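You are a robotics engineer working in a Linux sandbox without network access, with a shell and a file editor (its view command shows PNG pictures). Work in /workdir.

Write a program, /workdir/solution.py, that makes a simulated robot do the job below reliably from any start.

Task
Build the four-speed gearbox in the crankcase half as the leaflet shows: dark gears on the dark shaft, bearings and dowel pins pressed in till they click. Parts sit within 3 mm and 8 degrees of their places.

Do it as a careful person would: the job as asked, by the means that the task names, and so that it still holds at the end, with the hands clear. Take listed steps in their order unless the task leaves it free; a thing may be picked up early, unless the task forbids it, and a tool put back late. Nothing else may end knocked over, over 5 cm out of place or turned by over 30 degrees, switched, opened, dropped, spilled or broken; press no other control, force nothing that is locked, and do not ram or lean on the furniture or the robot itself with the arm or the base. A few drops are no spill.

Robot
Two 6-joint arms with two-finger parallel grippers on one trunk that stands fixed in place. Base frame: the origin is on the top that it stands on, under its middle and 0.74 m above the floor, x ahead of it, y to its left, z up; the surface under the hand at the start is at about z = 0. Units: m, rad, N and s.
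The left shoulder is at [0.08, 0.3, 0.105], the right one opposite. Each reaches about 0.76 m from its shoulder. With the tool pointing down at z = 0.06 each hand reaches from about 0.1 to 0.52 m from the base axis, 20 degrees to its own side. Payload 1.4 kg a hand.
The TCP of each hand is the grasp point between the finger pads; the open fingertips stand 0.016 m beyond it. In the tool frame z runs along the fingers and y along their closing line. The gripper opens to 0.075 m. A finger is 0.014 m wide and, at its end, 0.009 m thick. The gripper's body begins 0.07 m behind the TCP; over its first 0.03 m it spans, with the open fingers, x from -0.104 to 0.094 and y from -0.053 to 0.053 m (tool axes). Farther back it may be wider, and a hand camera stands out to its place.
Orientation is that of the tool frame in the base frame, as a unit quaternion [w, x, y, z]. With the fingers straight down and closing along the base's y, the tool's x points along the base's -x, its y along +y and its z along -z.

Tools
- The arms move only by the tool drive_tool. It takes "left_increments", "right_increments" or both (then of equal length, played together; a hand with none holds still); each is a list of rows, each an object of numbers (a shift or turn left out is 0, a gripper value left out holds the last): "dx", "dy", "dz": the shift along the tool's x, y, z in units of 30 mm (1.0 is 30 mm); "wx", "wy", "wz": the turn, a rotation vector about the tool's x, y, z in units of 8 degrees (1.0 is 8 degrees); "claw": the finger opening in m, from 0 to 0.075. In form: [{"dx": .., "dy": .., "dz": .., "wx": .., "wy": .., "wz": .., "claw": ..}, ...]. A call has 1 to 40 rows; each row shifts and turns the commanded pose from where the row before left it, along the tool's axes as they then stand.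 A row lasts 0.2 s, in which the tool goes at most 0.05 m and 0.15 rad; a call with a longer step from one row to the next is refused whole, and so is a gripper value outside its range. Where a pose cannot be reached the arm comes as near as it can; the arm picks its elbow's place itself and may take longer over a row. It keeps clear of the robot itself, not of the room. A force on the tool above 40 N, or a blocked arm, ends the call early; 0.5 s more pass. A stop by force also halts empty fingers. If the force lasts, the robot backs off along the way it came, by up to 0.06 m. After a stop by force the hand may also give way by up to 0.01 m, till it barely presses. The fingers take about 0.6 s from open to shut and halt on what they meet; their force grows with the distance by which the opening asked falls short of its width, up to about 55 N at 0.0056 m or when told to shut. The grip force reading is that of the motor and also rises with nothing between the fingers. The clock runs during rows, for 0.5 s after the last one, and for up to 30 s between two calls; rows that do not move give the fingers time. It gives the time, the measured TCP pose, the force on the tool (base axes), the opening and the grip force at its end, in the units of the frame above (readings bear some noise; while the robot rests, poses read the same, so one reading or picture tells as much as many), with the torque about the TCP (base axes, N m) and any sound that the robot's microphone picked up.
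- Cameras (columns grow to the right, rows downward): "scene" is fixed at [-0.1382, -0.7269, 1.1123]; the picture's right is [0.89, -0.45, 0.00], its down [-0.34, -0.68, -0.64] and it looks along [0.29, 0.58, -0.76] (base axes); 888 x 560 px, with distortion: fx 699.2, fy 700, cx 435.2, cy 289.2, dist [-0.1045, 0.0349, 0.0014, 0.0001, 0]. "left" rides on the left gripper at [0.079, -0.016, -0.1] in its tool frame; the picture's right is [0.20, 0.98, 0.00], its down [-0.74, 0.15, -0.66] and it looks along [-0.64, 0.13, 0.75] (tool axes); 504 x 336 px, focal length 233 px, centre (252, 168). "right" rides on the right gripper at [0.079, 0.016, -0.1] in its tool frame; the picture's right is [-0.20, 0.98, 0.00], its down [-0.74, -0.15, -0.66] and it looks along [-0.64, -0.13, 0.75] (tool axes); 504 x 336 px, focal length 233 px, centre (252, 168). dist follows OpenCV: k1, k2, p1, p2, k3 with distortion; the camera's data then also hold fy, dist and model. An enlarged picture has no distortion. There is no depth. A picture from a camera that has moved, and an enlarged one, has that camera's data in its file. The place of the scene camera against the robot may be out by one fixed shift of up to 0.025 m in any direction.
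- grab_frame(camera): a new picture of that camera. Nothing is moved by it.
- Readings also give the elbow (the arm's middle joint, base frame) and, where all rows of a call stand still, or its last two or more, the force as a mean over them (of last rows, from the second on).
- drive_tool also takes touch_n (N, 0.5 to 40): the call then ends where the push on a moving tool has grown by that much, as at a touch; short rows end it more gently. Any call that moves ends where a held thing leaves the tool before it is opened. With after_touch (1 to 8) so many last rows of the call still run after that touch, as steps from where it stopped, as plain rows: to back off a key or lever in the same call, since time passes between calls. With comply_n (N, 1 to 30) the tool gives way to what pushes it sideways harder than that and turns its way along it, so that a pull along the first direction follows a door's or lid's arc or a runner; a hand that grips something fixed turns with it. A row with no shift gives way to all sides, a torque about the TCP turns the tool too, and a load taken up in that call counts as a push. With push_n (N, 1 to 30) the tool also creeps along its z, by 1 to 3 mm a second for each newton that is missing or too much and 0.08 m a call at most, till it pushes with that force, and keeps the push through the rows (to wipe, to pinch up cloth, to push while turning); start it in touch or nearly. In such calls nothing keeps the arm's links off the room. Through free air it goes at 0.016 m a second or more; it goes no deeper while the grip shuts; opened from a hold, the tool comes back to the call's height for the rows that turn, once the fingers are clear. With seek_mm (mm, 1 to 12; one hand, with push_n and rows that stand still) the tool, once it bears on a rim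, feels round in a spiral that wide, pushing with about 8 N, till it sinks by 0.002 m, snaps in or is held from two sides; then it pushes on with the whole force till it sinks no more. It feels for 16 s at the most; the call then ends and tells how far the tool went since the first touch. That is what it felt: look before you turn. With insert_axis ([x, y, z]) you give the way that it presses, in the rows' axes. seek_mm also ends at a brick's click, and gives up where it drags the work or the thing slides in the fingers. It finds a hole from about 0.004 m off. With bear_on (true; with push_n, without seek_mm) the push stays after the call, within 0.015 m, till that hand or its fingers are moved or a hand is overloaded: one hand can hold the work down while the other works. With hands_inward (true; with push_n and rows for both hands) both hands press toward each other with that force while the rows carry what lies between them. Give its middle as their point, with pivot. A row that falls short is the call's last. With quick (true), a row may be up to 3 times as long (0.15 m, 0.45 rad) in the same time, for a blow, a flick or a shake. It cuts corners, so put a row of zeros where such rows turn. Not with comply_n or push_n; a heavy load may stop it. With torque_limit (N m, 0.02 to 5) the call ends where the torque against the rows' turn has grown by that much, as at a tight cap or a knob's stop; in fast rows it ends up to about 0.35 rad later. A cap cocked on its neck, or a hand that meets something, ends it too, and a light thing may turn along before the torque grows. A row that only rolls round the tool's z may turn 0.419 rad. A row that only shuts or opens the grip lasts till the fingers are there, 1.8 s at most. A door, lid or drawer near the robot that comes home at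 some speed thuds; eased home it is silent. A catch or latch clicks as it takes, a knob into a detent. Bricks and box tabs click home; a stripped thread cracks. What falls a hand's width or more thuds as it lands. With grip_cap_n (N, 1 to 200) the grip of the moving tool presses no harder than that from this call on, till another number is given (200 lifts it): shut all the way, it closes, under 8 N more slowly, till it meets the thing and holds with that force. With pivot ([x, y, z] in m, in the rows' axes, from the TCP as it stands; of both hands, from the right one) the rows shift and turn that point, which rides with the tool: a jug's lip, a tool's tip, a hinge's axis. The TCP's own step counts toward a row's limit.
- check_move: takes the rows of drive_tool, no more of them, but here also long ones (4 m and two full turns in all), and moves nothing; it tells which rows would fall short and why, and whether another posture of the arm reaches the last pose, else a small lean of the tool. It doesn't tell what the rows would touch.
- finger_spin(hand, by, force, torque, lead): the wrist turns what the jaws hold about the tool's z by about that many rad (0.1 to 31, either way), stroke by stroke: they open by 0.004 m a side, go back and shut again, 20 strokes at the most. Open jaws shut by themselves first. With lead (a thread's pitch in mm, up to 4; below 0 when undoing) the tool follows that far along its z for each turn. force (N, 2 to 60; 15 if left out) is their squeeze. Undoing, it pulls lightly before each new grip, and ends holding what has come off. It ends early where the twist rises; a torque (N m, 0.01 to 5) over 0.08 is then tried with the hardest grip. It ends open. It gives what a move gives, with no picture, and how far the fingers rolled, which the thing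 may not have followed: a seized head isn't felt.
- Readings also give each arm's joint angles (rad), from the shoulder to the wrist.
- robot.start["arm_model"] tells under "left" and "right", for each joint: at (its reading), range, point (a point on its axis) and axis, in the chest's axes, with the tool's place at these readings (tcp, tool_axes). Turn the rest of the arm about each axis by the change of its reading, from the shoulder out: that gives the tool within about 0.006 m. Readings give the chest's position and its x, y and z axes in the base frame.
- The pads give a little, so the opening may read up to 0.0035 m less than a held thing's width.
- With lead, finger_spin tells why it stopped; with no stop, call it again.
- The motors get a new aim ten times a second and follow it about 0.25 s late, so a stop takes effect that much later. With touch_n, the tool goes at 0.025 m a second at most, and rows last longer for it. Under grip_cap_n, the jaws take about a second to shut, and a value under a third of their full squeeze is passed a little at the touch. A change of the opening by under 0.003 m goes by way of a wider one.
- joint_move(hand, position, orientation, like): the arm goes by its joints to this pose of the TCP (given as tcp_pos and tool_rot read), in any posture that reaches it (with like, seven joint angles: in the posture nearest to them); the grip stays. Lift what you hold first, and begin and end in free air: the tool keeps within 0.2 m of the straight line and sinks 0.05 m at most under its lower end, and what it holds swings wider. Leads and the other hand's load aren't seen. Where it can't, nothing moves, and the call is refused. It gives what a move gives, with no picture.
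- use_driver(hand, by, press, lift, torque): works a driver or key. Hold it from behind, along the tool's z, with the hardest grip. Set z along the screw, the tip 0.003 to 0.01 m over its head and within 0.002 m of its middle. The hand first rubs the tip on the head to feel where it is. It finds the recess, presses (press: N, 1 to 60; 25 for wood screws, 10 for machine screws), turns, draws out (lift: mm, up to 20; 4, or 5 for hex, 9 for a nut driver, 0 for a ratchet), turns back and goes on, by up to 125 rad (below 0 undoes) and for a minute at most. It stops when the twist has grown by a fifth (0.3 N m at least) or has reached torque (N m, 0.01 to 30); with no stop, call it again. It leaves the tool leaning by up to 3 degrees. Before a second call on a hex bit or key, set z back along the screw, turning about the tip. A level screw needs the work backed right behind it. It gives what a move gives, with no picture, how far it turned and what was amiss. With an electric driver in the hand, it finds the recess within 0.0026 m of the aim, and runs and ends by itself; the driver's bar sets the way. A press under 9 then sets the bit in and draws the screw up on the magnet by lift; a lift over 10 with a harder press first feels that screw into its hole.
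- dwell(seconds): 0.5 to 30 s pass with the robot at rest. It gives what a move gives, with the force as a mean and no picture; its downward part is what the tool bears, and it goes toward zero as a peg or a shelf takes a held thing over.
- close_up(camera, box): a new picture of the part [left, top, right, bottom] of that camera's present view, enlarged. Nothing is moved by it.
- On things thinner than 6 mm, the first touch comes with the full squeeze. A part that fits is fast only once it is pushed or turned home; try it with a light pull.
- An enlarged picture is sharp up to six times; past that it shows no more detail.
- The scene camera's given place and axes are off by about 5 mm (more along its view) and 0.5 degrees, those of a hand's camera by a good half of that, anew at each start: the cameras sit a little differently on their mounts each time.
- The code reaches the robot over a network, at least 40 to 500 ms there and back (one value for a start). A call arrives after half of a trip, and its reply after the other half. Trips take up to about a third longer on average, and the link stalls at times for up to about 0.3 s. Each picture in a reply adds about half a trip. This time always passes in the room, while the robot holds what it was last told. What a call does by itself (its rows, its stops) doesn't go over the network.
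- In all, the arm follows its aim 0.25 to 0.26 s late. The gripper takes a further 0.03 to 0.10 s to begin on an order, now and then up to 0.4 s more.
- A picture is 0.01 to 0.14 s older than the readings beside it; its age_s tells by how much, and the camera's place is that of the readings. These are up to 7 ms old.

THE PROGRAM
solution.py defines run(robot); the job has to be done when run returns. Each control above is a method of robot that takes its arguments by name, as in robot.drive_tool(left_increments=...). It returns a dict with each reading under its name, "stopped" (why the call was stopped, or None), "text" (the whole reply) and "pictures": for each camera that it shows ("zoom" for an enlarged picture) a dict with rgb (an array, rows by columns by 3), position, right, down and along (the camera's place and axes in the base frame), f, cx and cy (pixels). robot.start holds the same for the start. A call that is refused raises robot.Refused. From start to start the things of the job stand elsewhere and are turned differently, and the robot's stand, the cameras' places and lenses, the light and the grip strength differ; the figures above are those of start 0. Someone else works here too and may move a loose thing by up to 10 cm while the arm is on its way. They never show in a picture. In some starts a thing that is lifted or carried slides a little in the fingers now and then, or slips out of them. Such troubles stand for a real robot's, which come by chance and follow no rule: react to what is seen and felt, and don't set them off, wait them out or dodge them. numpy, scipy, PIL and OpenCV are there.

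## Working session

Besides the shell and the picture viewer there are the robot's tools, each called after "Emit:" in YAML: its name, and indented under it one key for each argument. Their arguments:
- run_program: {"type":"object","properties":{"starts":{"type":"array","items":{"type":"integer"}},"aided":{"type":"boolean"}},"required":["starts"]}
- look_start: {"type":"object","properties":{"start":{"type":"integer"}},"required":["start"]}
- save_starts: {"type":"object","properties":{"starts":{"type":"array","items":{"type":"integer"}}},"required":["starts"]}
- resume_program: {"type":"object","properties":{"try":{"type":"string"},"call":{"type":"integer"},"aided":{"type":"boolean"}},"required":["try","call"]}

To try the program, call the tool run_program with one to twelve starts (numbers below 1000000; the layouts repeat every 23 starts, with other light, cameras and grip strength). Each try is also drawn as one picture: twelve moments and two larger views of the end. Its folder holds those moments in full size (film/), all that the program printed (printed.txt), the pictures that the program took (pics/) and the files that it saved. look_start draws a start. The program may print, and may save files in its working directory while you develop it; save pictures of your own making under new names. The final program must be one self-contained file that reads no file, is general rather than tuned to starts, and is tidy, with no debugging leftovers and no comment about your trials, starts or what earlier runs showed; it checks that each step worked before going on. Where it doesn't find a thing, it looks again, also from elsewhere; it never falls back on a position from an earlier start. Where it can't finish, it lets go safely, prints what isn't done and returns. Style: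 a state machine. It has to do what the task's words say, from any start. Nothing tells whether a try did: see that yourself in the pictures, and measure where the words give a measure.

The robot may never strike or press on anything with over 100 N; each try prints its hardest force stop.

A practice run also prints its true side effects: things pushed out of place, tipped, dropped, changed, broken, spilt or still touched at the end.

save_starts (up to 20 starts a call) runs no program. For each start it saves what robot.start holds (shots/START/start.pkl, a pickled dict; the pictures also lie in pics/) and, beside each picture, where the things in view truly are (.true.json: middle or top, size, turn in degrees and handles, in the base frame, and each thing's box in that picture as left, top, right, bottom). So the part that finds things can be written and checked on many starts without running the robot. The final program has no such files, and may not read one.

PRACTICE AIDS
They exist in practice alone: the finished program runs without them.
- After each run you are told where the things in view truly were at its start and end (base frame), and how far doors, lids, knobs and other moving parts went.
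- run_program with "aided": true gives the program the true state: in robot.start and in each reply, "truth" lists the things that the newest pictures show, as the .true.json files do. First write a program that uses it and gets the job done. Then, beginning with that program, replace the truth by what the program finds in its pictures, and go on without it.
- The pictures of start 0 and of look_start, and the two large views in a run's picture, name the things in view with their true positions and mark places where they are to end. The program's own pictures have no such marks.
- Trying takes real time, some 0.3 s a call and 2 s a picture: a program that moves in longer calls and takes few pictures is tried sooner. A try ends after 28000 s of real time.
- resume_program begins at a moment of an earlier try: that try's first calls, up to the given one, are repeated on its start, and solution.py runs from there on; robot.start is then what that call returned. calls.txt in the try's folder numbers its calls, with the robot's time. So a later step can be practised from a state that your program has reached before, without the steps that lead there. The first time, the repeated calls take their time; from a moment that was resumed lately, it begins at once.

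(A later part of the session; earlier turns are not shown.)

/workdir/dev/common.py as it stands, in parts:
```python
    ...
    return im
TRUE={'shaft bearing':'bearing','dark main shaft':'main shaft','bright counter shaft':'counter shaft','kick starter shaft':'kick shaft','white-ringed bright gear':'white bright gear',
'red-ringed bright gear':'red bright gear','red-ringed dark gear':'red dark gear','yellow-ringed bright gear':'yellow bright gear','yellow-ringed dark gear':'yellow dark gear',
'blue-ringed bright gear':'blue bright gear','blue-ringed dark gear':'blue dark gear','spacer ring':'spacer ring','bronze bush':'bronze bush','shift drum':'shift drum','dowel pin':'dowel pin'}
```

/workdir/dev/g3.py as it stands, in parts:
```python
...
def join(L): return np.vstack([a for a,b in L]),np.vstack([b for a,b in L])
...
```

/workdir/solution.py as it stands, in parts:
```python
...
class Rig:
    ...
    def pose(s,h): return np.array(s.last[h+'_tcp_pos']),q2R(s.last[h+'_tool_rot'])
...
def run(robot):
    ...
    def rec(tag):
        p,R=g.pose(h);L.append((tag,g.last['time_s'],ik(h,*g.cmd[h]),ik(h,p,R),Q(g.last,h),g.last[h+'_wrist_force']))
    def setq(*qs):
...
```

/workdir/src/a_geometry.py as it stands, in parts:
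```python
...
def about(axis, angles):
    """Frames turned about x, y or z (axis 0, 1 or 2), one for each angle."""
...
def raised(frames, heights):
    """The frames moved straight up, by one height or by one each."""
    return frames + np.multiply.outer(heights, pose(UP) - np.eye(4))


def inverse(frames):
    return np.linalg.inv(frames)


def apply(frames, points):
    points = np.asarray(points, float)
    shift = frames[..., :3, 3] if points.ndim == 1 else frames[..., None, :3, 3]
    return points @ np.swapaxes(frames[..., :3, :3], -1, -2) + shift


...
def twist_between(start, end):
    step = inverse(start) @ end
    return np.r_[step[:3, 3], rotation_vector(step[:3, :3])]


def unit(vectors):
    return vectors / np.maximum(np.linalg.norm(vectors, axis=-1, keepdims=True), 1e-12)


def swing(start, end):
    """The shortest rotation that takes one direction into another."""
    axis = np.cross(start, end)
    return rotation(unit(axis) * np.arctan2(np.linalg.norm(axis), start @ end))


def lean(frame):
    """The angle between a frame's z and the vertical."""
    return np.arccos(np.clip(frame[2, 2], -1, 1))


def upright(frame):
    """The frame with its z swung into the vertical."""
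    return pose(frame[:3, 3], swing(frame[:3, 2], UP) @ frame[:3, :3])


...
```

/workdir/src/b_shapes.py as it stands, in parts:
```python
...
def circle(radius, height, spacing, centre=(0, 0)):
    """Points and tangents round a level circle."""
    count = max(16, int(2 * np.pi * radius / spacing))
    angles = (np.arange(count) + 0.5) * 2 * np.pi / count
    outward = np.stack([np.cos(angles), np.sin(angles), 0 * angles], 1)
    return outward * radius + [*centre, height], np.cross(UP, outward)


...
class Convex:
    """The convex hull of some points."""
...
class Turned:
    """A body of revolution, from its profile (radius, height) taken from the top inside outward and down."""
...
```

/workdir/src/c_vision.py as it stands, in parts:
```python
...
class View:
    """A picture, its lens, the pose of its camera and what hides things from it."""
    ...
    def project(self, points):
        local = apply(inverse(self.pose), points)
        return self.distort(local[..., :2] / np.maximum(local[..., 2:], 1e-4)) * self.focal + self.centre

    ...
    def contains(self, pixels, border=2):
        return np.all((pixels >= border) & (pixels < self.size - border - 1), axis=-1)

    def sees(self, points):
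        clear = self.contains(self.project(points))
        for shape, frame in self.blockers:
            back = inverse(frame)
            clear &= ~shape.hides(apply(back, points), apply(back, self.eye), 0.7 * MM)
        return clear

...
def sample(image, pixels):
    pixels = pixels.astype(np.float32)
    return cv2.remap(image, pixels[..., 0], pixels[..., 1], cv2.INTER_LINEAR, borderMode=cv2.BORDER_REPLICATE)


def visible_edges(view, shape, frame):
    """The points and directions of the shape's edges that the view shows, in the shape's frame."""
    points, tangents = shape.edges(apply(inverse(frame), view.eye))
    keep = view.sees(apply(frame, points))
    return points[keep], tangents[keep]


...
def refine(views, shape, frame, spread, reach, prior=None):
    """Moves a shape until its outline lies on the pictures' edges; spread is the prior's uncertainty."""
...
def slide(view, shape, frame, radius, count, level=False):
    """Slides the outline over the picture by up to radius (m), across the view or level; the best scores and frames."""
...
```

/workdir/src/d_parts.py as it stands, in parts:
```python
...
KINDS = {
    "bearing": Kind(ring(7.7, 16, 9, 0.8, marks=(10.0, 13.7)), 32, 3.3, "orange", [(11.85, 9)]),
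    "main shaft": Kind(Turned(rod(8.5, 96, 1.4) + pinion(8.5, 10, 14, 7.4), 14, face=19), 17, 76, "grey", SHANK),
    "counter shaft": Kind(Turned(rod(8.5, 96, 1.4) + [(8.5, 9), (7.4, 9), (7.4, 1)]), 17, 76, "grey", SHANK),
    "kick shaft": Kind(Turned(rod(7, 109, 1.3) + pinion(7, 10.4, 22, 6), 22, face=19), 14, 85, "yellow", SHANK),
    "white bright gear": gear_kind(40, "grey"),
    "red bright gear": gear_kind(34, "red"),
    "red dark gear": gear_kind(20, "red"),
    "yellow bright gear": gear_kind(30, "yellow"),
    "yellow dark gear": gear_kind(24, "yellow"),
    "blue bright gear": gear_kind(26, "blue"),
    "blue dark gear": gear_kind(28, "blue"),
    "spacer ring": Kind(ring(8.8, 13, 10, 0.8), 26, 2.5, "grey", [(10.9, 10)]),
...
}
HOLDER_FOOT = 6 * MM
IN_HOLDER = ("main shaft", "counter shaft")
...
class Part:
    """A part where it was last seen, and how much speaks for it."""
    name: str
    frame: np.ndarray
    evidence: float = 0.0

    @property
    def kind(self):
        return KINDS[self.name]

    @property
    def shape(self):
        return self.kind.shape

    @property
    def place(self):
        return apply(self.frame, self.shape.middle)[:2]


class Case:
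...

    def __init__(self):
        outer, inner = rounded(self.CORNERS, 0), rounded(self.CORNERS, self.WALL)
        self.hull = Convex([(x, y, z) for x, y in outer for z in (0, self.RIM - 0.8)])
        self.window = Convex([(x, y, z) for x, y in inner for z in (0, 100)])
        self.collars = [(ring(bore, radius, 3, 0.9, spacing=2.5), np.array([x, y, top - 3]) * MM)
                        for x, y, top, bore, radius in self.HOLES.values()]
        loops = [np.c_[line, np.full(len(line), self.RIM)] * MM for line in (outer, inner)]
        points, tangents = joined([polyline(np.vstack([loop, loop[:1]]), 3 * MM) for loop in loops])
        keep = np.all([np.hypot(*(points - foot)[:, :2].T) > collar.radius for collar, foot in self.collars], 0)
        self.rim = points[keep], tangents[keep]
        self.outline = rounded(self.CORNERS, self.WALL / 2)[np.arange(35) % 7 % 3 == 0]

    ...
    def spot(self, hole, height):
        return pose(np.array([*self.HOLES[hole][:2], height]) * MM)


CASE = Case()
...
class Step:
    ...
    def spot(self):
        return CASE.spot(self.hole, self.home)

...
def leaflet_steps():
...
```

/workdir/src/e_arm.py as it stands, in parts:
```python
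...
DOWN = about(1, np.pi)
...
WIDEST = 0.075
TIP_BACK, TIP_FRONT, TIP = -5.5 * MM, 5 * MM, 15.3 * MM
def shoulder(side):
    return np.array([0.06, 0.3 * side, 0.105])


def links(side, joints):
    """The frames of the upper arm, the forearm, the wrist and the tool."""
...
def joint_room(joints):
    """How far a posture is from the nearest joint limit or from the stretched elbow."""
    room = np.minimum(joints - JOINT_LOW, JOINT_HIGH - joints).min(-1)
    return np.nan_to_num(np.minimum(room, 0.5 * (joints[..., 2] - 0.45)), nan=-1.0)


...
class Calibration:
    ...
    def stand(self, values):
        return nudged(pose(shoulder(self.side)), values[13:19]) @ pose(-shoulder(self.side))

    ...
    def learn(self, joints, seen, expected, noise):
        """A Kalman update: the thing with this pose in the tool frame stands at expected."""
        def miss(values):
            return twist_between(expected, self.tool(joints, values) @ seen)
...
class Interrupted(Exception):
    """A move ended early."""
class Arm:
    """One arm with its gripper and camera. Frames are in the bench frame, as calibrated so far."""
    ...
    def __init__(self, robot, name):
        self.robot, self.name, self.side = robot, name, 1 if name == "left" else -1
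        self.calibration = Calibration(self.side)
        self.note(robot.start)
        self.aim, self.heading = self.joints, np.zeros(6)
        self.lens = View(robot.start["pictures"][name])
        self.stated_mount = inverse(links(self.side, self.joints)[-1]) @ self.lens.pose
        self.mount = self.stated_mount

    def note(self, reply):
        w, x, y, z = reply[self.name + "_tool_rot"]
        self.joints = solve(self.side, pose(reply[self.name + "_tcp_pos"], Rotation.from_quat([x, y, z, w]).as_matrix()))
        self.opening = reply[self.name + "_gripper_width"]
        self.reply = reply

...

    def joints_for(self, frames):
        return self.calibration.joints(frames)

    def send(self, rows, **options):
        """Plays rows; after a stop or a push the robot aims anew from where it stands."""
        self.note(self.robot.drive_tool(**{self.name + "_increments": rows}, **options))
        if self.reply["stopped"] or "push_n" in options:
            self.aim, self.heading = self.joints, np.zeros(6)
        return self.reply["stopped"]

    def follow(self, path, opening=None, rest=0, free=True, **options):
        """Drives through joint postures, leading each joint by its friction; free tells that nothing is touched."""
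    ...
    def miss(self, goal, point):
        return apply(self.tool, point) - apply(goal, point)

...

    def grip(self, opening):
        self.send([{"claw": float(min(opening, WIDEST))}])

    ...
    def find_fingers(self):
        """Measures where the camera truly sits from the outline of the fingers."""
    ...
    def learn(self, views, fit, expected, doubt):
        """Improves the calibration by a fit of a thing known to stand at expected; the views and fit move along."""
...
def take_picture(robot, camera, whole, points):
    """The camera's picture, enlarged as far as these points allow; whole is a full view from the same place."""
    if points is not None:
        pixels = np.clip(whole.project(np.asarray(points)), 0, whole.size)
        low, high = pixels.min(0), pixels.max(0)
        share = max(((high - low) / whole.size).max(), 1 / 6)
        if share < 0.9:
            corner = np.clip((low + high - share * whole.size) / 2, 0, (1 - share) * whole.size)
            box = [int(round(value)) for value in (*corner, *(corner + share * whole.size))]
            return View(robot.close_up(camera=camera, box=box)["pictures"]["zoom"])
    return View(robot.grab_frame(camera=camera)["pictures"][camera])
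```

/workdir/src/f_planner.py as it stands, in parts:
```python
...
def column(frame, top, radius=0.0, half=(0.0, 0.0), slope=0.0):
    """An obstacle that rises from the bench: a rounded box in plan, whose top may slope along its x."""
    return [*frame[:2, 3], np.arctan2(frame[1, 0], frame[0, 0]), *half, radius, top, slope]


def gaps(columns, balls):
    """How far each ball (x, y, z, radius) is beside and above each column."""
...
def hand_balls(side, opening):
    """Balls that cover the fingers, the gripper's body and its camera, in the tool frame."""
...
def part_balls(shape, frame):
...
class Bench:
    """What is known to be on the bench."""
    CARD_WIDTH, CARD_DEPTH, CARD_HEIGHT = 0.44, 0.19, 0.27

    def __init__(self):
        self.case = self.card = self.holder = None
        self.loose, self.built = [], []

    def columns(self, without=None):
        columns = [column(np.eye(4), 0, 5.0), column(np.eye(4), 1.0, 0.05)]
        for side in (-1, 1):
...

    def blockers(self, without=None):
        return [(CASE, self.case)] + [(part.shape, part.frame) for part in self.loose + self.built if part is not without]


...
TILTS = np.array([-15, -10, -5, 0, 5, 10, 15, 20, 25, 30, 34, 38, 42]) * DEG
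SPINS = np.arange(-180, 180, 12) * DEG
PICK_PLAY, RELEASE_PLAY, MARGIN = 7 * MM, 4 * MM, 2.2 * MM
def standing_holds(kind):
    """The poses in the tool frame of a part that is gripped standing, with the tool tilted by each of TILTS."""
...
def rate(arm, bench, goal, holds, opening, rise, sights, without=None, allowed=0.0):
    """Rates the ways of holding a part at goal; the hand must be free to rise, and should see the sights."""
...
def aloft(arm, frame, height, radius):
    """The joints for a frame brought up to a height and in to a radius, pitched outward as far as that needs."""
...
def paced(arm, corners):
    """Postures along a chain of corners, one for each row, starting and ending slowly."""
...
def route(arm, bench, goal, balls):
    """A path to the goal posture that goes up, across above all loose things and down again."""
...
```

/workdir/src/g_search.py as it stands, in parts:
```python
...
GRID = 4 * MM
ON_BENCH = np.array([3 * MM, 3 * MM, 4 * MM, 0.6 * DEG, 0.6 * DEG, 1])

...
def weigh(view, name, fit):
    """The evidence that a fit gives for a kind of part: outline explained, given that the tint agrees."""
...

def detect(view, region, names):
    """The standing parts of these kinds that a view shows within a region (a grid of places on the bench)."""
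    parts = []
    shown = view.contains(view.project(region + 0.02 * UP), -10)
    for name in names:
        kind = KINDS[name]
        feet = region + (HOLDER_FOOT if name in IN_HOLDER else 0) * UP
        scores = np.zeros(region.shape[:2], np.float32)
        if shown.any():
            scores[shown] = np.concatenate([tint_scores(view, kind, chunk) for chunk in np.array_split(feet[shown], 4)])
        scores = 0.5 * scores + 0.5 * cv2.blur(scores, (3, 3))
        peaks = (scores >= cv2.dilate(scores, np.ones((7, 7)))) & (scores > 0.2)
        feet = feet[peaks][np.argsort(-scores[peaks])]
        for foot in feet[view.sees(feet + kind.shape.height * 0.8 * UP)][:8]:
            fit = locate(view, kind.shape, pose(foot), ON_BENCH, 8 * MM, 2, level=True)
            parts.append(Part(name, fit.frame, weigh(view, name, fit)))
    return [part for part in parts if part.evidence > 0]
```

View /workdir/dev/a.png

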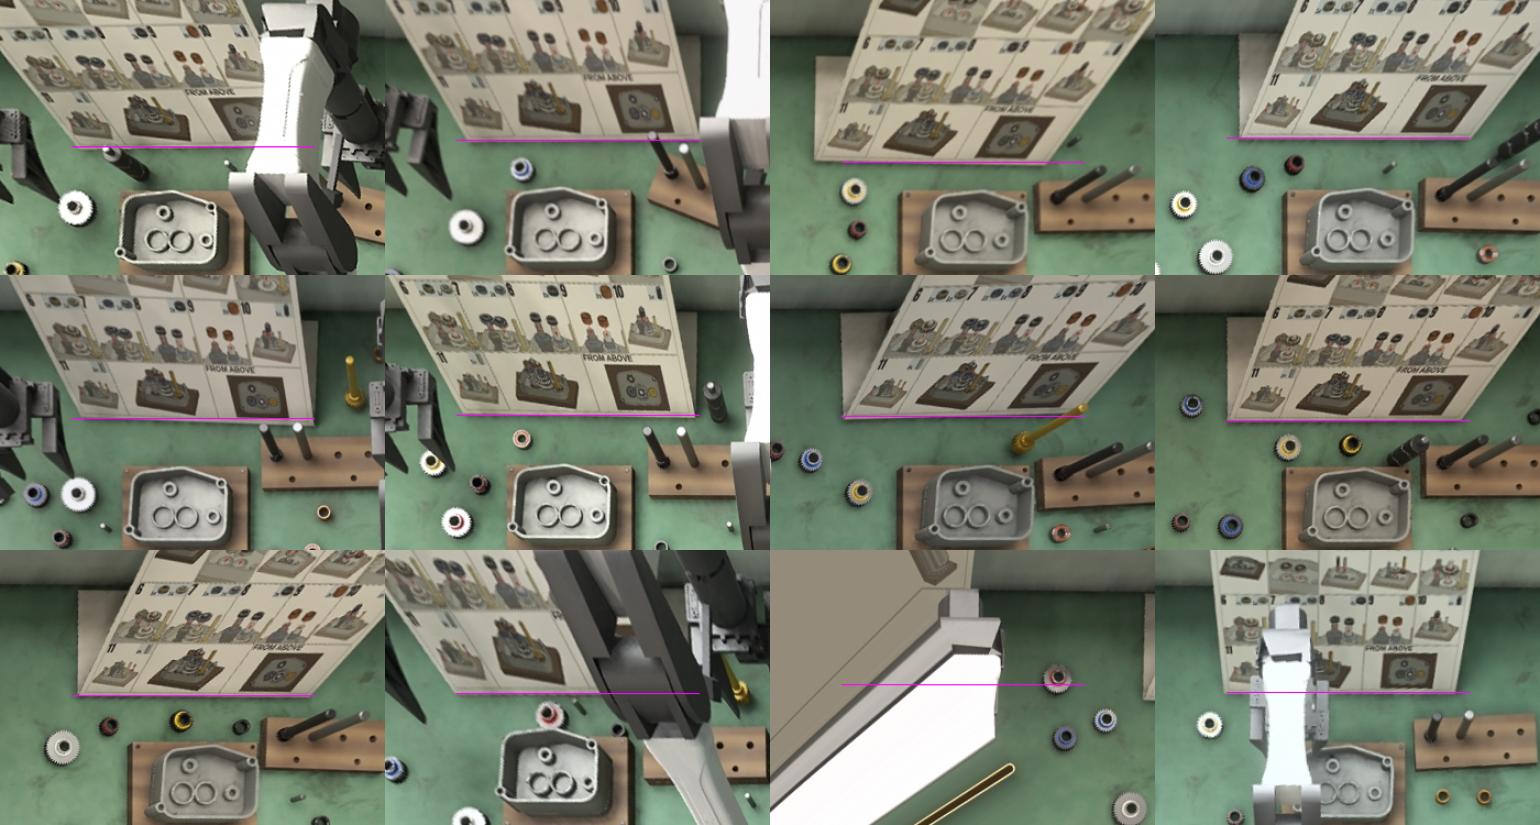

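```bash
cd /workdir && cat >> src/g_search.py <<'EOF'


def brightness(view, part):
    return float(np.median(sample(view.rgb, view.project(apply(part.frame, part.kind.marks))[None])))


def distinct(parts):
    """Of parts that claim the same place, the one with the most evidence."""
    kept = []
    for part in sorted(parts, key=lambda part: -part.evidence):
        if all(np.linalg.norm(part.place - other.place) > part.shape.radius + other.shape.radius for other in kept):
            kept.append(part)
    return kept


def paired(shafts):
    """The two shafts that stand side by side in their holder, the darker one as the main shaft."""
    pairs = [(a, b) for a in shafts for b in shafts
             if a.brightness < b.brightness and abs(np.linalg.norm(a.place - b.place) - HOLDER_PITCH) < 7 * MM]
    pair = max(pairs, key=lambda pair: pair[0].evidence * pair[1].evidence, default=())
    return [Part(name, shaft.frame, shaft.evidence, shaft.brightness) for name, shaft in zip(IN_HOLDER, pair)]


def grid(low, high):
    """Places on the bench between two corners."""
    return np.stack(np.meshgrid(np.arange(low[0], high[0], GRID), np.arange(low[1], high[1], GRID), [0.0]), -1)[:, :, 0]


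def box(frame, radius, height):
    return apply(frame, [(x, y, z) for x in (-radius, radius) for y in (-radius, radius) for z in (0, height)])


def beam(start, end, radius):
    length = np.linalg.norm(end - start) / MM
    return Turned([(0, length), (radius, length), (radius, 0)], spacing=1e3), pose(start, swing(UP, unit(end - start)))


class Lookout:
    """The scene camera. The bench frame is its frame, levelled by the case."""
    CASE_SPREAD = [0.02, 0.02, 0.02, 1 * DEG, 1 * DEG, 0.1]

    def __init__(self, robot, arms, bench):
        self.robot, self.arms, self.bench = robot, arms, bench
        self.whole = View(robot.start["pictures"]["scene"])

    def look(self, points=None):
        view = take_picture(self.robot, "scene", self.whole, points)
        view.pose = self.whole.pose
        view.blockers = [beam(np.zeros(3), UP, 30)]
        for arm in self.arms:
            frames = links(arm.side, arm.joints)
            chain = [shoulder(arm.side) * [1, 1, 0]] + [frame[:3, 3] for frame in frames]
            view.blockers += [beam(start, end, 48) for start, end in zip(chain, chain[1:])]
        return view

    def find_case(self):
        """Finds the case and levels the camera by it; tells whether it was seen."""
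        view = self.look()
        anchors = [pose([x, y, 0]) @ about(2, yaw * DEG) for x in (0.28, 0.44) for y in np.arange(-0.56, 0.5, 0.16)
                   for yaw in range(-24, 25, 6)]
        anchors = [frame for frame in anchors if view.contains(view.project(frame[:3, 3]))]
        hits = sorted((hit for frame in anchors for hit in slide(view, CASE, frame, 0.09, 2, level=True)),
                      key=lambda hit: -hit[0])
        fits = [refine([view], CASE, frame, self.CASE_SPREAD, 2) for _, frame in hits[:10]]
        if not fits:
            return False
        frame = max(fits, key=lambda fit: (fit.quality - 0.45) * fit.count).frame
        fit = refine([self.look(box(frame @ pose(CASE.middle), 0.1, 0))], CASE, frame, self.CASE_SPREAD, 6)
        if fit.quality < 0.55 or fit.count < 300:
            return False
        self.bench.case = upright(raised(fit.frame, -fit.frame[2, 3]))
        self.whole.pose = self.bench.case @ inverse(fit.frame) @ self.whole.pose
        return True

    def find_card(self):
        """Finds the foot of the leaflet's card: the first long edge on the bench behind the case."""
        behind, beside = np.arange(0.115, 0.27, 2 * MM), np.arange(-0.34, 0.34, 5 * MM)
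        places = np.stack(np.meshgrid(behind, beside, [0.0], indexing="ij"), -1)[:, :, 0] + self.bench.case[:3, 3]
        view = self.look()
        colours = np.log(sample(view.rgb, view.project(places)) + 12)
        steps = np.linalg.norm(colours[4:] - colours[:-4], axis=-1)
        strength = np.median(steps[:, np.abs(beside) < 0.19], axis=1)
        row = np.argmax(strength > 0.5 * strength.max())
        row += np.argmax(strength[row:row + 5])
        along = np.where(view.sees(places[row + 2]), np.minimum(steps[row], strength[row]), 0.6 * strength[row])
        middle = np.argmax(np.convolve(along, np.ones(int(0.39 / (5 * MM))), "same") * (np.abs(beside) < 0.08))
        self.bench.card = pose(places[row + 2, middle])

    def find_parts(self, names, middle=None):
        """The parts of these kinds that show round a place, or on the whole bench."""
        case = self.bench.case[:3, 3]
        middles = [np.array([x, case[1] + y, 0]) for x in (0.22, 0.52) for y in (-0.32, 0, 0.32)]
        parts = []
        for middle in middles if middle is None else [np.array([*middle, 0])]:
            if self.whole.contains(self.whole.project(box(pose(middle), 0.1, 0))).any():
                view = self.look(box(pose(middle), 0.165, 0.03))
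                view.blockers += self.bench.fixed_blockers()
                parts += detect(view, grid(middle - 0.18, middle + 0.18), names)
        return parts
EOF
python3 - <<'EOF'
import re
p='/workdir/src/g_search.py';s=open(p).read()
s=s.replace("""            parts.append(Part(name, fit.frame, weigh(view, name, fit)))
""","""            parts.append(Part(name, fit.frame, weigh(view, name, fit), brightness(view, kind, fit.frame)))
""")
s=s.replace('''def brightness(view, part):
    return float(np.median(sample(view.rgb, view.project(apply(part.frame, part.kind.marks))[None])))


''','')
s=s.replace('''def detect(view''','''def brightness(view, kind, frame):
    return float(np.median(sample(view.rgb, view.project(apply(frame, kind.marks))[None])))


def detect(view''')
open(p,'w').write(s)
p='/workdir/src/d_parts.py';s=open(p).read()
s=s.replace("HOLDER_FOOT = 6 * MM","HOLDER_FOOT, HOLDER_PITCH = 6 * MM, 55 * MM")
s=s.replace("    evidence: float = 0.0\n","    evidence: float = 0.0\n    brightness: float = 0.0\n")
open(p,'w').write(s)
p='/workdir/src/f_planner.py';s=open(p).read()
s=s.replace('''    def __init__(self):
        self.case = self.card = self.holder = None
        self.loose, self.built = [], []

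    def columns(self, without=None):
        columns = [column(np.eye(4), 0, 5.0), column(np.eye(4), 1.0, 0.05)]
        for side in (-1, 1):
            foot = pose(shoulder(side))
            columns += [column(foot, 0.15, 0.045), column(foot, 0.004, half=(0.036, 0.1))]
''','''    def __init__(self, arms):
        self.arms, self.case, self.card, self.holder = arms, None, None, None
        self.loose, self.built = [], []

    def columns(self, without=None):
        columns = [column(np.eye(4), 0, 5.0), column(np.eye(4), 1.0, 0.06)]
        for arm in self.arms:
            columns += [column(arm.foot, 0.15, 0.045), column(arm.foot, 0.004, half=(0.036, 0.1))]
        if self.case is None:
            return np.array(columns)
''')
s=s.replace('''    def blockers(self, without=None):
        return [(CASE, self.case)] + [(part.shape, part.frame) for part in self.loose + self.built if part is not without]
''','''    def fixed_blockers(self):
        card = Convex([(x / MM, y / MM, z / MM) for y in (-0.19, 0.19) for x, z in (
            (0.01, 0), (self.CARD_DEPTH, 0), (self.CARD_DEPTH, self.CARD_HEIGHT))])
        return [(CASE, self.case), (card, self.card)] + [(part.shape, part.frame) for part in self.built]

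    def blockers(self, without=None):
        return [(CASE, self.case)] + [(part.shape, part.frame) for part in self.loose + self.built if part is not without]
''')
s=s.replace("CARD_WIDTH, CARD_DEPTH, CARD_HEIGHT = 0.44","CARD_WIDTH, CARD_DEPTH, CARD_HEIGHT = 0.43")
s+='''

def vantage(arm, point):
    """A posture from which the hand camera overlooks the bench round a point."""
    outward = (point - shoulder(arm.side)) * [1, 1, 0]
    place = shoulder(arm.side) * [1, 1, 0] + unit(outward) * np.clip(np.linalg.norm(outward) - 0.13, 0.15, 0.4)
    return aloft(arm, pose(place) @ about(2, np.arctan2(outward[1], outward[0])) @ DOWN, 0.175, 1.0)
'''
open(p,'w').write(s)
p='/workdir/src/e_arm.py';s=open(p).read()
s=s.replace('''    def joints_for(self, frames):''','''    @property
    def foot(self):
        return self.calibration.stand(self.calibration.values) @ pose(shoulder(self.side))

    def joints_for(self, frames):''')
open(p,'w').write(s)
EOF
cat > src/h_job.py <<'EOF'
# ---------------------------------------------------------------- choosing how to handle a part

LOOK_RISE = 22 * MM


@dataclass
class Plan:
    """Which arm takes which part, how it holds it, and how it is turned where it is picked and put."""
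    arm: Arm
    part: Part
    hold: np.ndarray
    pick_spin: float
    goal: np.ndarray
    short: float
    cost: float
    relay: bool = False


def pick_rise(kind):
    return kind.shape.height - kind.grip + LOOK_RISE


def level_frame(frame):
    return pose(frame[:3, 3])


def rate_pick(arm, bench, part, holds):
    kind = part.kind
    sights = apply(part.frame, circle(kind.shape.drums[0][0], kind.shape.height, np.inf)[0])
    return rate(arm, bench, level_frame(part.frame), holds, min(kind.width + 2 * PICK_PLAY, WIDEST), pick_rise(kind),
                sights, part, 1.5 * MM)


def rate_step(arm, bench, step, holds):
    sights = apply(bench.case @ CASE.spot(step.hole, step.entry), circle(8 * MM, 0, np.inf)[0])
    allowed = 0.03 if step.threaded else 9 * MM if step.pressed else 2 * MM
    return rate(arm, bench, bench.case @ step.spot, holds, KINDS[step.kind].width + 2 * RELEASE_PLAY,
                step.depth + LOOK_RISE, sights, allowed=allowed)


def combine(arm, part, holds, pick, goal, put):
    """The cheapest plan that picks and puts with one and the same hold."""
    costs = pick.cost.min(1) + put.cost.min(1) + ((TILTS - 8 * DEG) / (18 * DEG)) ** 2
    hold = np.argmin(costs)
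    spin = np.argmin(put.cost[hold])
    return Plan(arm, part, holds[hold], SPINS[np.argmin(pick.cost[hold])], goal @ about(2, SPINS[spin]),
                put.short[hold, spin], costs[hold])


def free_places(bench, part, count):
    """Free places on the bench for a part, between the arms and near the case."""
    case, columns = bench.case[:3, 3], bench.columns(part)[1:]
    places = grid((0.16, case[1] - 0.35), (0.44, case[1] + 0.35))[::4, ::4].reshape(-1, 3)
    room = gaps(columns, np.c_[places, np.full(len(places), part.shape.radius)])[0].min(1)
    reach = np.max([np.linalg.norm(places - arm.foot[:3, 3], axis=1) for arm in bench.arms], 0)
    costs, chosen = reach + np.exp(-room / 0.02), []
    for _ in range(count):
        chosen.append(places[np.argmin(costs)])
        costs = np.where(np.linalg.norm(places - chosen[-1], axis=1) < 0.05, np.inf, costs)
    return chosen


def plan_step(bench, step, parts, current):
    """The best way to bring one of these parts to its place, if need be by way of a free place on the bench."""
    holds = standing_holds(KINDS[step.kind])
    puts = {arm: rate_step(arm, bench, step, holds) for arm in bench.arms}
    picks = {(arm, part): rate_pick(arm, bench, part, holds) for arm in bench.arms for part in parts}

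    def direct(arm, part, pick):
        return combine(arm, part, holds, pick, bench.case @ step.spot, puts[arm])
    plans = [direct(arm, part, pick) for (arm, part), pick in picks.items()]
    if min(plan.cost for plan in plans) > 9:
        for part in parts:
            for place in free_places(bench, part, 3):
                moved = Part(part.name, pose(place))
                bench.loose.remove(part)
                stops = {arm: rate_pick(arm, bench, moved, holds) for arm in bench.arms}
                bench.loose.append(part)
                onward = min(direct(arm, moved, stop).cost for arm, stop in stops.items())
                for arm, stop in stops.items():
                    plan = combine(arm, part, holds, picks[arm, part], moved.frame, stop)
                    plan.cost, plan.relay = 0.6 * plan.cost + onward + 3, True
                    plans.append(plan)
    return min(plans, key=lambda plan: plan.cost + 0.5 * (plan.arm is not current))


# ---------------------------------------------------------------- the job

class State(Enum):
    SURVEY = auto()
    CHOOSE = auto()
    SEARCH = auto()
    APPROACH = auto()
    GRASP = auto()
    CARRY = auto()
    INSERT = auto()
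    RELEASE = auto()
    PRESS = auto()
    CHECK = auto()
    SET_DOWN = auto()
    RECOVER = auto()
    RETIRE = auto()
    DONE = auto()


class Job:
    """The state machine: each state is a method that returns the next state."""
    SWINGS = [(-0.5, -0.6), (0.45, 0.45), (-0.5, 0.45), (0.1, -0.1)]
    PART_SPREAD = [6 * MM, 6 * MM, 6 * MM, 2 * DEG, 2 * DEG, 1]
    CASE_SPREAD = [0.02, 0.02, 0.02, 4 * DEG, 4 * DEG, 6 * DEG]

    def __init__(self, robot):
        self.robot = robot
        self.arms = [Arm(robot, "left"), Arm(robot, "right")]
        self.bench = Bench(self.arms)
        self.lookout = Lookout(robot, self.arms, self.bench)
        self.steps = leaflet_steps()
        self.arm = self.plan = self.held = None
        self.tries = 0

    def run(self):
        state = State.SURVEY
        while state is not State.DONE:
            try:
                state = getattr(self, state.name.lower())()
            except (Interrupted, self.robot.Refused):
                state = State.RECOVER if state not in (State.RECOVER, State.RETIRE) else State.DONE
        for step in self.steps:
            print(f"Not done: {step.kind} ({step.hole}).")

    @property
    def step(self):
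        return self.steps[0]

    # ---- moves

    def travel(self, arm, joints, opening=None):
        balls = hand_balls(arm.side, max(arm.opening, opening or 0))
        if self.held is not None and arm is self.arm:
            balls = np.vstack([balls, part_balls(self.plan.part.shape, self.held)])
        arm.follow(route(arm, self.bench, joints, balls), opening, rest=2)

    def park(self, swings=SWINGS[0]):
        """Folds both arms up over the bench, swung by these angles."""
        for arm, angle in zip(self.arms, swings):
            joints = np.array([angle, -0.3, 1.1, 1.5, np.pi / 2, 0])
            if np.abs(arm.joints - joints).max() > 0.1:
                self.travel(arm, joints)
        self.arm = None

    def use(self, arm):
        """Makes this the working arm; on its first use it takes its bearings from the case."""
        if arm is not self.arm:
            if self.arm is not None:
                self.park()
            self.arm = arm
        if arm.calibration.learnt_at is None:
            self.travel(arm, vantage(arm, apply(self.bench.case, CASE.middle)))
            arm.find_fingers()
            self.sight_case(0.05)
            self.sight_case()

    # ---- looks

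    def hand_view(self, points, without=None):
        view = self.arm.look(points)
        view.blockers += self.bench.blockers(without)
        if self.held is not None and without is not self.plan.part:
            view.blockers.append((self.plan.part.shape, self.arm.tool @ self.held))
        return view

    def sight_case(self, radius=0.012):
        """Corrects the working arm's calibration by a look at the case; tells whether it was seen."""
        case = self.bench.case
        view = self.hand_view(box(case @ pose(CASE.middle), 0.08 + radius, 0))
        view.blockers = [blocker for blocker in view.blockers if blocker[0] is not CASE]
        turns = [0, -4, 4] if radius > 0.02 else [0]
        fit = max((locate(view, CASE, case @ about(2, turn * DEG), self.CASE_SPREAD, radius) for turn in turns),
                  key=lambda fit: fit.quality)
        if fit.quality < 0.45 or fit.count < 100:
            return False
        self.arm.learn([view], fit, case, [0.2 * MM] * 3 + [0.1 * DEG] * 3)
        return True

    def sight_loose(self, part, radius, first):
        """Looks at a standing part and corrects its place and the calibration; tells whether it was seen."""
        view = self.hand_view(box(part.frame, part.shape.radius + radius, part.shape.height), part)
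        fit = locate(view, part.shape, upright(part.frame), self.PART_SPREAD, radius)
        if fit.quality < 0.5 or fit.count < 25:
            return False
        foot = HOLDER_FOOT if part.name in IN_HOLDER and part.frame[2, 3] > HOLDER_FOOT / 2 else 0
        expected = pose([*part.frame[:2, 3], foot], upright(fit.frame)[:3, :3])
        unmoved = first and np.linalg.norm((fit.frame - part.frame)[:2, 3]) < 0.015
        sway = 2 * DEG if foot else 0.4 * DEG
        self.arm.learn([view], fit, expected, [3 * MM if unmoved else 1] * 2 + [0.5 * MM, sway, sway, 10])
        grip = apply(fit.frame, part.kind.grip * UP)
        part.frame = pose([*grip[:2], foot], upright(fit.frame)[:3, :3])
        return True

    def sight_held(self, radius, points=()):
        """Measures how the part sits in the fingers; gives the view, or None if the part is not seen there."""
        part, tool = self.plan.part, self.arm.tool
        view = self.hand_view([*box(tool @ self.held, part.shape.radius + radius, part.shape.height), *points], part)
        tool = self.arm.tool
        fit = locate(view, part.shape, tool @ self.held, [3 * MM] * 3 + [4 * DEG] * 2 + [1], radius)
        if fit.quality < 0.5 or fit.count < 25:
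            return None
        self.held = inverse(tool) @ fit.frame
        self.plan.hold = pose(self.held[:3, 3], swing(self.plan.hold[:3, 2], self.held[:3, 2]) @ self.plan.hold[:3, :3])
        view.blockers.append((part.shape, fit.frame))
        return view

    def shaft(self, hole):
        return next(part for part in self.bench.built if part.name == hole + " shaft")

    def sight_shaft(self, view, shaft):
        """Measures how a built-in shaft leans."""
        blockers = view.blockers
        view.blockers = [blocker for blocker in blockers if blocker[1] is not shaft.frame]
        foot = shaft.frame[:3, 3]
        spread, fits = [0.3 * MM, 0.3 * MM, 0.7 * MM, 3 * DEG, 3 * DEG, 1], []
        for _, frame in slide(view, shaft.shape, shaft.frame, 6 * MM, 3):
            top = apply(frame, shaft.shape.height * UP)
            start = pose(foot, swing(shaft.frame[:3, 2], unit(top - foot)) @ shaft.frame[:3, :3])
            fits.append(refine([view], shaft.shape, start, spread, 4, shaft.frame))
        view.blockers = blockers
        fit = max(fits, key=lambda fit: fit.quality, default=Fit(shaft.frame))
        if fit.quality > 0.5 and fit.count >= 25:
            shaft.frame = pose(foot, swing(fit.frame[:3, 2], unit(apply(fit.frame, shaft.shape.height * UP) - foot))
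                               @ fit.frame[:3, :3])

    # ---- finding things

    def missing(self):
        wanted = [step.kind for step in self.steps]
        found = [part.name for part in self.bench.loose]
        return [name for name in KINDS if found.count(name) < wanted.count(name)]

    def take_stock(self, found):
        """Adds finds to the loose parts, keeping as many of each kind as are still wanted."""
        bench, wanted = self.bench, [step.kind for step in self.steps]
        if bench.holder is None:
            pair = paired([part for part in found if part.name in IN_HOLDER])
            found = [part for part in found if part.name not in IN_HOLDER] + pair
            if pair:
                along = unit(pair[1].place - pair[0].place)
                bench.holder = pose([*pair[0].place, 0]) @ about(2, np.arctan2(*along[::-1])) @ pose([0.082, -0.012, 0])
        parts = distinct(bench.loose + [part for part in found if part.evidence > LEAST_EVIDENCE[part.name]])
        bench.loose = [part for name in KINDS for part in [p for p in parts if p.name == name][:wanted.count(name)]]

    def survey(self):
        bench = self.bench
        for arm in self.arms:
            arm.follow(paced(arm, [arm.joints, aloft(arm, arm.tool, 0.15, 1.0)]))
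        for swings in self.SWINGS:
            self.park(swings)
            if bench.case is None and self.lookout.find_case():
                self.lookout.find_card()
            if bench.case is not None:
                self.take_stock(self.lookout.find_parts(self.missing()))
                if not self.missing():
                    break
        self.park()
        return State.RETIRE if bench.case is None else State.CHOOSE

    def search(self):
        return State.RETIRE

    # ---- one part

    def choose(self):
        if not self.steps or self.tries > 5:
            return State.RETIRE
        parts = [part for part in self.bench.loose if part.name == self.step.kind]
        if not parts:
            return State.SEARCH
        self.tries += 1
        self.plan = plan_step(self.bench, self.step, parts, self.arm)
        if not np.isfinite(self.plan.cost):
            return State.RETIRE
        self.use(self.plan.arm)
        return State.APPROACH

    def pick_frame(self):
        plan = self.plan
        return level_frame(plan.part.frame) @ about(2, plan.pick_spin) @ inverse(plan.hold)

    def approach(self):
        arm, part = self.arm, self.plan.part
        opening = min(part.kind.width + 2 * PICK_PLAY, WIDEST)
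        self.travel(arm, arm.joints_for(raised(self.pick_frame(), pick_rise(part.kind))), opening)
        expected = part.place
        if not self.sight_loose(part, 0.025, True):
            self.bench.loose.remove(part)
            return State.SEARCH
        return State.GRASP if np.linalg.norm(part.place - expected) < 0.015 else State.CHOOSE

    def grasp(self):
        arm, part = self.arm, self.plan.part
        arm.settle(raised(self.pick_frame(), pick_rise(part.kind) - 0.014), (2 * MM, 4 * MM))
        arm.line(raised(self.pick_frame(), 2 * MM), stride=0.007, rest=1)
        if not self.sight_loose(part, 8 * MM, False):
            raise Interrupted("the part is not between the fingers")
        arm.settle(self.pick_frame(), (1.2 * MM, 0.8 * MM))
        arm.grip(0)
        if abs(arm.opening - part.kind.width) > 5 * MM:
            raise Interrupted("the grip is not the part's width")
        self.held = inverse(arm.tool) @ part.frame
        self.bench.loose.remove(part)
        arm.line(raised(arm.tool, LOOK_RISE), stride=0.006, rest=1)
        if self.sight_held(6 * MM) is None:
            raise Interrupted("the part is not seen in the fingers")
        return State.SET_DOWN if self.plan.relay else State.CARRY

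    def tool_at(self, height, centre=None):
        """The tool frame that has the held part this high above its goal, and over another centre if one is given."""
        frame = raised(self.plan.goal, height)
        if centre is not None:
            frame[:2, 3] = centre[:2]
        return frame @ inverse(self.plan.hold)

    def mouth(self):
        """The middle of the hole's rim or of the shaft's end."""
        if self.step.threaded:
            shaft = self.shaft(self.step.hole)
            return apply(shaft.frame, shaft.shape.height * UP)
        return apply(self.plan.goal, self.step.depth * UP)

    def carry(self):
        arm, step, part = self.arm, self.step, self.plan.part
        frame = self.tool_at(step.depth + LOOK_RISE)
        away = unit((self.mouth() - apply(frame @ arm.mount, np.zeros(3))) * [1, 1, 0])
        frames = np.array([pose(away * share * max(part.shape.radius - 8 * MM, 0) * step.threaded) @ frame
                           for share in (1, 0.5, 0)])
        joints = arm.joints_for(frames)
        self.travel(arm, joints[np.argmax(np.minimum(joint_room(joints), 0.02))])
        if not self.sight_case():
            raise Interrupted("the case is not seen")
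        view = self.sight_held(8 * MM, box(pose(self.mouth()), 0.012, -0.02))
        if view is None:
            raise Interrupted("the part is not seen in the fingers")
        if step.threaded:
            self.sight_shaft(view, self.shaft(step.hole))
        return State.INSERT

    def height(self):
        """How far the held part's foot is above its goal."""
        return (self.arm.tool @ self.plan.hold)[2, 3] - self.plan.goal[2, 3]

    def insert(self):
        arm, step, plan = self.arm, self.step, self.plan
        foot, mouth = plan.hold[:3, 3], self.mouth()
        arm.line(self.tool_at(step.depth + LOOK_RISE - 5 * MM, mouth))
        arm.settle(self.tool_at(step.depth + 3.5 * MM, mouth), (0.6 * MM, 1.5 * MM), foot)
        arm.line(self.tool_at(step.depth - 7 * MM, mouth), stride=2 * MM, rest=1, free=False)
        if self.height() > step.depth - 2.5 * MM:
            arm.line(self.tool_at(step.depth + LOOK_RISE, mouth), stride=5 * MM)
            self.tries += 1
            return State.CARRY if self.tries < 6 else State.RECOVER
        if step.threaded:
            arm.line(self.tool_at(step.depth - 0.014), stride=4 * MM, free=False)
        if step.threaded or not step.pressed:
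            arm.line(self.tool_at(plan.short - 2 * MM * (plan.short < MM)), stride=5 * MM, rest=1, free=False)
        return State.RELEASE

    def let_go(self, rise):
        arm, part = self.arm, self.plan.part
        part.frame, self.held = arm.tool @ self.held, None
        arm.ease()
        arm.grip(arm.opening + 2 * RELEASE_PLAY + 2 * MM)
        arm.line(raised(arm.tool, rise), stride=0.008, rest=1)

    def release(self):
        step, plan = self.step, self.plan
        self.let_go(max(step.depth - self.height(), 0) + pick_rise(plan.part.kind) - 8 * MM)
        plan.part.frame = pose(plan.goal[:3, 3], upright(plan.part.frame)[:3, :3])
        self.bench.built.append(plan.part)
        return State.PRESS if step.pressed else State.CHECK

    def press(self):
        arm, step, part = self.arm, self.step, self.plan.part
        top = self.plan.goal @ pose(part.shape.height * UP) @ DOWN @ pose(-TIP * UP)
        arm.line(raised(top, step.depth + 8 * MM), opening=0.012 if part.shape.radius > 0.01 else 0.0, rest=2)
        arm.settle(raised(top, step.depth), (1 * MM, 2 * MM))
        arm.line(top, stride=3 * MM, free=False)
        arm.send([{}] * 15, push_n=25)
        arm.line(raised(top, 0.03), opening=part.kind.width + 0.01, rest=2)
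        return State.CHECK

    def check(self):
        step, part = self.step, self.plan.part
        self.sight_case()
        view = self.hand_view(box(part.frame, part.shape.radius + 8 * MM, part.shape.height + step.depth * step.threaded), part)
        fit = locate(view, part.shape, part.frame, [2 * MM, 2 * MM, 6 * MM, 3 * DEG, 3 * DEG, 1], 8 * MM)
        self.last_fit = fit
        if part.name in IN_HOLDER and fit.quality > 0.5:
            self.sight_shaft(view, part)
        self.steps.pop(0)
        self.tries = 0
        return State.CHOOSE

    def set_down(self):
        arm, plan = self.arm, self.plan
        self.travel(arm, arm.joints_for(self.tool_at(LOOK_RISE)))
        if self.sight_held(8 * MM) is None:
            raise Interrupted("the part is not seen in the fingers")
        arm.line(self.tool_at(4 * MM), stride=6 * MM)
        arm.line(self.tool_at(-3 * MM), stride=2 * MM, rest=1, free=False)
        self.let_go(pick_rise(plan.part.kind))
        plan.part.frame = upright(raised(plan.part.frame, -plan.part.frame[2, 3]))
        self.bench.loose.append(plan.part)
        return State.CHOOSE

    def recover(self):
        return State.RETIRE

    def retire(self):
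        self.park()
        return State.DONE


def run(robot):
    Job(robot).run()
EOF
python3 - <<'EOF'
p='/workdir/src/e_arm.py';s=open(p).read()
s=s.replace('''    def grip(self, opening):''','''    def ease(self):
        """Takes back what the arm presses with."""
        self.heading = np.zeros(6)
        self.follow([self.joints], free=False)

    def grip(self, opening):''')
open(p,'w').write(s)
p='/workdir/src/g_search.py';s=open(p).read()
s=s.replace('''ON_BENCH =''','''LEAST_EVIDENCE = {name: 12 if name == "dowel pin" else 35 for name in KINDS}
ON_BENCH =''',1)
open(p,'w').write(s)
EOF
cat > dev/hooks.py <<'EOF'


# ======== development hooks
import os, time, pickle, traceback, json
np.set_printoptions(precision=1, suppress=True, linewidth=200)
_log = open("log.txt", "w")
_now = {"t": 0.0, "pic": 0, "truth": None, "depth": 0, "job": None, "call": 0, "known": {}}
os.makedirs("ov", exist_ok=True)
def L(*a):
    print(f"{_now['call']:4d} {_now['t']:6.1f}", *a, file=_log, flush=True)
def mm(v): return np.round(np.asarray(v) * 1000, 1)
def dg(v): return np.round(np.degrees(v), 1)
TRUE={'shaft bearing':'bearing','dark main shaft':'main shaft','bright counter shaft':'counter shaft','kick starter shaft':'kick shaft','white-ringed bright gear':'white bright gear',
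'red-ringed bright gear':'red bright gear','red-ringed dark gear':'red dark gear','yellow-ringed bright gear':'yellow bright gear','yellow-ringed dark gear':'yellow dark gear',
'blue-ringed bright gear':'blue bright gear','blue-ringed dark gear':'blue dark gear'}
class Spy:
    def __init__(s, r): s.r = r; s.start = r.start; s.Refused = r.Refused
    def __getattr__(s, name):
        def call(**k):
            try: rep = getattr(s.r, name)(**k)
            except s.r.Refused as e:
                L("REFUSED", name, e); raise
            _now["call"] += 1
            if "time_s" in rep: _now["t"] = rep["time_s"]
            if rep.get("truth"): _now["truth"] = rep["truth"]
            if name not in ("grab_frame", "close_up"):
                h = "left" if "left_increments" in k or k.get("hand") == "left" else "right"
                opts = {a: b for a, b in k.items() if "increments" not in a}
                extra = {a: b for a, b in rep.items() if not a.startswith(("left_", "right_", "chest")) and a not in ("text", "pictures", "time_s", "truth", "stopped")}
                if VERBOSE or rep["stopped"] or opts or extra:
                    L("    .", name[:5], h[0], len(k.get(h + "_increments", [])), opts or "", "p", mm(rep[h + "_tcp_pos"]), "F", np.array(rep[h + "_wrist_force"]), "w", mm(rep[h + "_gripper_width"]), rep[h + "_grasp_force"], rep["stopped"] or "", extra or "")
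                if opts or rep["stopped"]: L("    TEXT", [l for l in rep["text"].split("\n") if not l.startswith(("left_", "right_", "chest", "time_s"))])
            return rep
        return call
def _name(shape):
    return next((n for n, k in KINDS.items() if k.shape is shape), type(shape).__name__)
def overlay(view, shape, frame, label):
    im = np.clip(view.rgb[..., ::-1], 0, 255).astype(np.uint8).copy()
    for u in view.project(apply(frame, visible_edges(view, shape, frame)[0])):
        if abs(u).max() < 5000: cv2.circle(im, (int(u[0] * 8), int(u[1] * 8)), 6, (255, 0, 255), -1, cv2.LINE_AA, 3)
    cv2.putText(im, label, (3, 28), 0, .45, (0, 255, 255), 1)
    cv2.imwrite(f"ov/{_now['call']:04d}_{_now['pic'] % 10}.jpg", im); _now["pic"] += 1
def _wrapfit(fn, which):
    def w(view, shape, frame, *a, **k):
        _now["depth"] += 1
        try: fit = fn(view, shape, frame, *a, **k)
        finally: _now["depth"] -= 1
        if _now["depth"] == 0:
            v = view[0] if isinstance(view, list) else view
            t = twist_between(frame, fit.frame)
            L("  fit", _name(shape), f"q{fit.quality:.2f} n{fit.count}", "d", mm((fit.frame - frame)[:3, 3]), dg(t[3:]), "at", mm(fit.frame[:3, 3]), "z", dg(fit.frame[:2, 2]))
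            overlay(v, shape, fit.frame, f"{_name(shape)} {fit.quality:.2f}")
        return fit
    return w
locate = _wrapfit(locate, 0); refine = _wrapfit(refine, 1)
def _quiet(fn):
    def w(*a, **k):
        _now["depth"] += 1
        try: return fn(*a, **k)
        finally: _now["depth"] -= 1
    return w
detect = _quiet(detect); Lookout.find_case = _quiet(Lookout.find_case)
_settle = Arm.settle
def settle(self, goal, tolerance, point=TIP * UP, **k):
    c = _now["call"]; r = _settle(self, goal, tolerance, point, **k); L("  settle", r, _now["call"] - c, mm(self.miss(goal, point))); return r
Arm.settle = settle
_line = Arm.line
def line(self, goal, *a, **k):
    _line(self, goal, *a, **k)
    if not k.get("free", True): L("  contact line miss", mm(self.miss(goal, TIP * UP)), "F", np.array(self.reply[self.name + "_wrist_force"]))
Arm.line = line
def truth_near(name, place):
    T = [t for t in _now["truth"] or [] if TRUE.get(t["name"], t["name"]) == name]
    if T:
        t = min(T, key=lambda t: np.linalg.norm(np.array(t["centre"][:2]) - place))
        return f"truth {mm(t['centre'])} tilt {t['tilt']} z {mm(t['foot_top_z'])}"
    return ""
def _wrapstate(name):
    fn = getattr(Job, name)
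    def w(self):
        _now["job"] = self
        if name == "choose" and self.tries == 0:
            d = {k: v for k, v in self.__dict__.items()}
            save_state(self)
        L(name.upper(), (self.step.kind, self.step.hole) if self.steps and name == "choose" else "")
        try: r = fn(self)
        except Exception as e:
            L("  EXC", repr(e), [f"{f.name}:{f.lineno}" for f in traceback.extract_tb(e.__traceback__)][1:]); raise
        p = self.plan
        if name in ("survey", "search"):
            L("  case", mm(self.bench.case[:3, 3]) if self.bench.case is not None else None, "card", mm(self.bench.card[:3, 3]) if self.bench.card is not None else None, "missing", self.missing())
            L("  ", "; ".join(f"{q.name} {mm(q.place).round()} {q.evidence:.0f}" for q in self.bench.loose))
        if name == "choose" and r is State.APPROACH:
            L("  plan", p.arm.name, "relay" if p.relay else "", f"cost {p.cost:.1f} tilt {dg(np.pi - lean(p.hold))} spins {dg(p.pick_spin)} {dg(np.arctan2(p.goal[1,0], p.goal[0,0]))} short {mm(p.short)} from {mm(p.part.place)} to {mm(p.goal[:3,3])}")
        if name in ("grasp", "carry") and self.held is not None: L("  hold", mm(p.hold[:3, 3]), dg(p.hold[:2, 2]), "w", mm(self.arm.opening))
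        if name == "insert": L("  height", mm(self.height()))
        if name in ("approach", "check"): L("  ", truth_near(p.part.name, p.part.place))
        if STOP_AFTER and name == "check" and 19 - len(self.steps) >= STOP_AFTER: return State.RETIRE
        return r
    setattr(Job, name, w)
for _s in State:
    if _s is not State.DONE: _wrapstate(_s.name.lower())
def save_state(job):
    n = 19 - len(job.steps)
    arms = [dict(values=a.calibration.values, covariance=a.calibration.covariance, learnt_at=a.calibration.learnt_at, mount=a.mount, stated=a.stated_mount, aim=a.aim, heading=a.heading) for a in job.arms]
    b = job.bench
    P = lambda parts: [(q.name, q.frame, q.evidence, q.brightness) for q in parts]
    pickle.dump(dict(n=n, call=_now["call"], arms=arms, case=b.case, card=b.card, holder=b.holder, loose=P(b.loose), built=P(b.built), scene=job.lookout.whole.pose, arm=job.arm.name if job.arm else None), open(f"state{n:02d}.pkl", "wb"))
def run(robot):
    t0 = time.time(); job = Job(Spy(robot))
    try: job.run()
    finally:
        for a in job.arms: L("calib", a.name, dg(a.calibration.values[:13]), mm(a.calibration.values[13:16]), dg(a.calibration.values[16:19]))
        print("left", len(job.steps), "t", _now["t"], "real", round(time.time() - t0))
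EOF
cat > dev/build.py <<'EOF'
import glob,sys
src='\n\n\n'.join(open(f).read().rstrip('\n') for f in sorted(glob.glob('/workdir/src/*.py')))+'\n'
if len(sys.argv)>1 and sys.argv[1]=='final': open('/workdir/solution.py','w').write(src);sys.exit()
opts=dict(VERBOSE=0,STOP_AFTER=0);extra=''
for a in sys.argv[1:]:
    if '=' in a: k,v=a.split('=',1);opts[k]=eval(v)
    else: extra+=open(a).read()
open('/workdir/solution.py','w').write(src+''.join(f'{k}={v!r}\n' for k,v in opts.items())+open('/workdir/dev/hooks.py').read()+extra)
EOF
python3 dev/build.py VERBOSE=1 STOP_AFTER=4 && python3 -m py_compile solution.py && python3 -m pyflakes solution.py 2>&1 | head
```

```text
python3.13: No module named pyflakes
```

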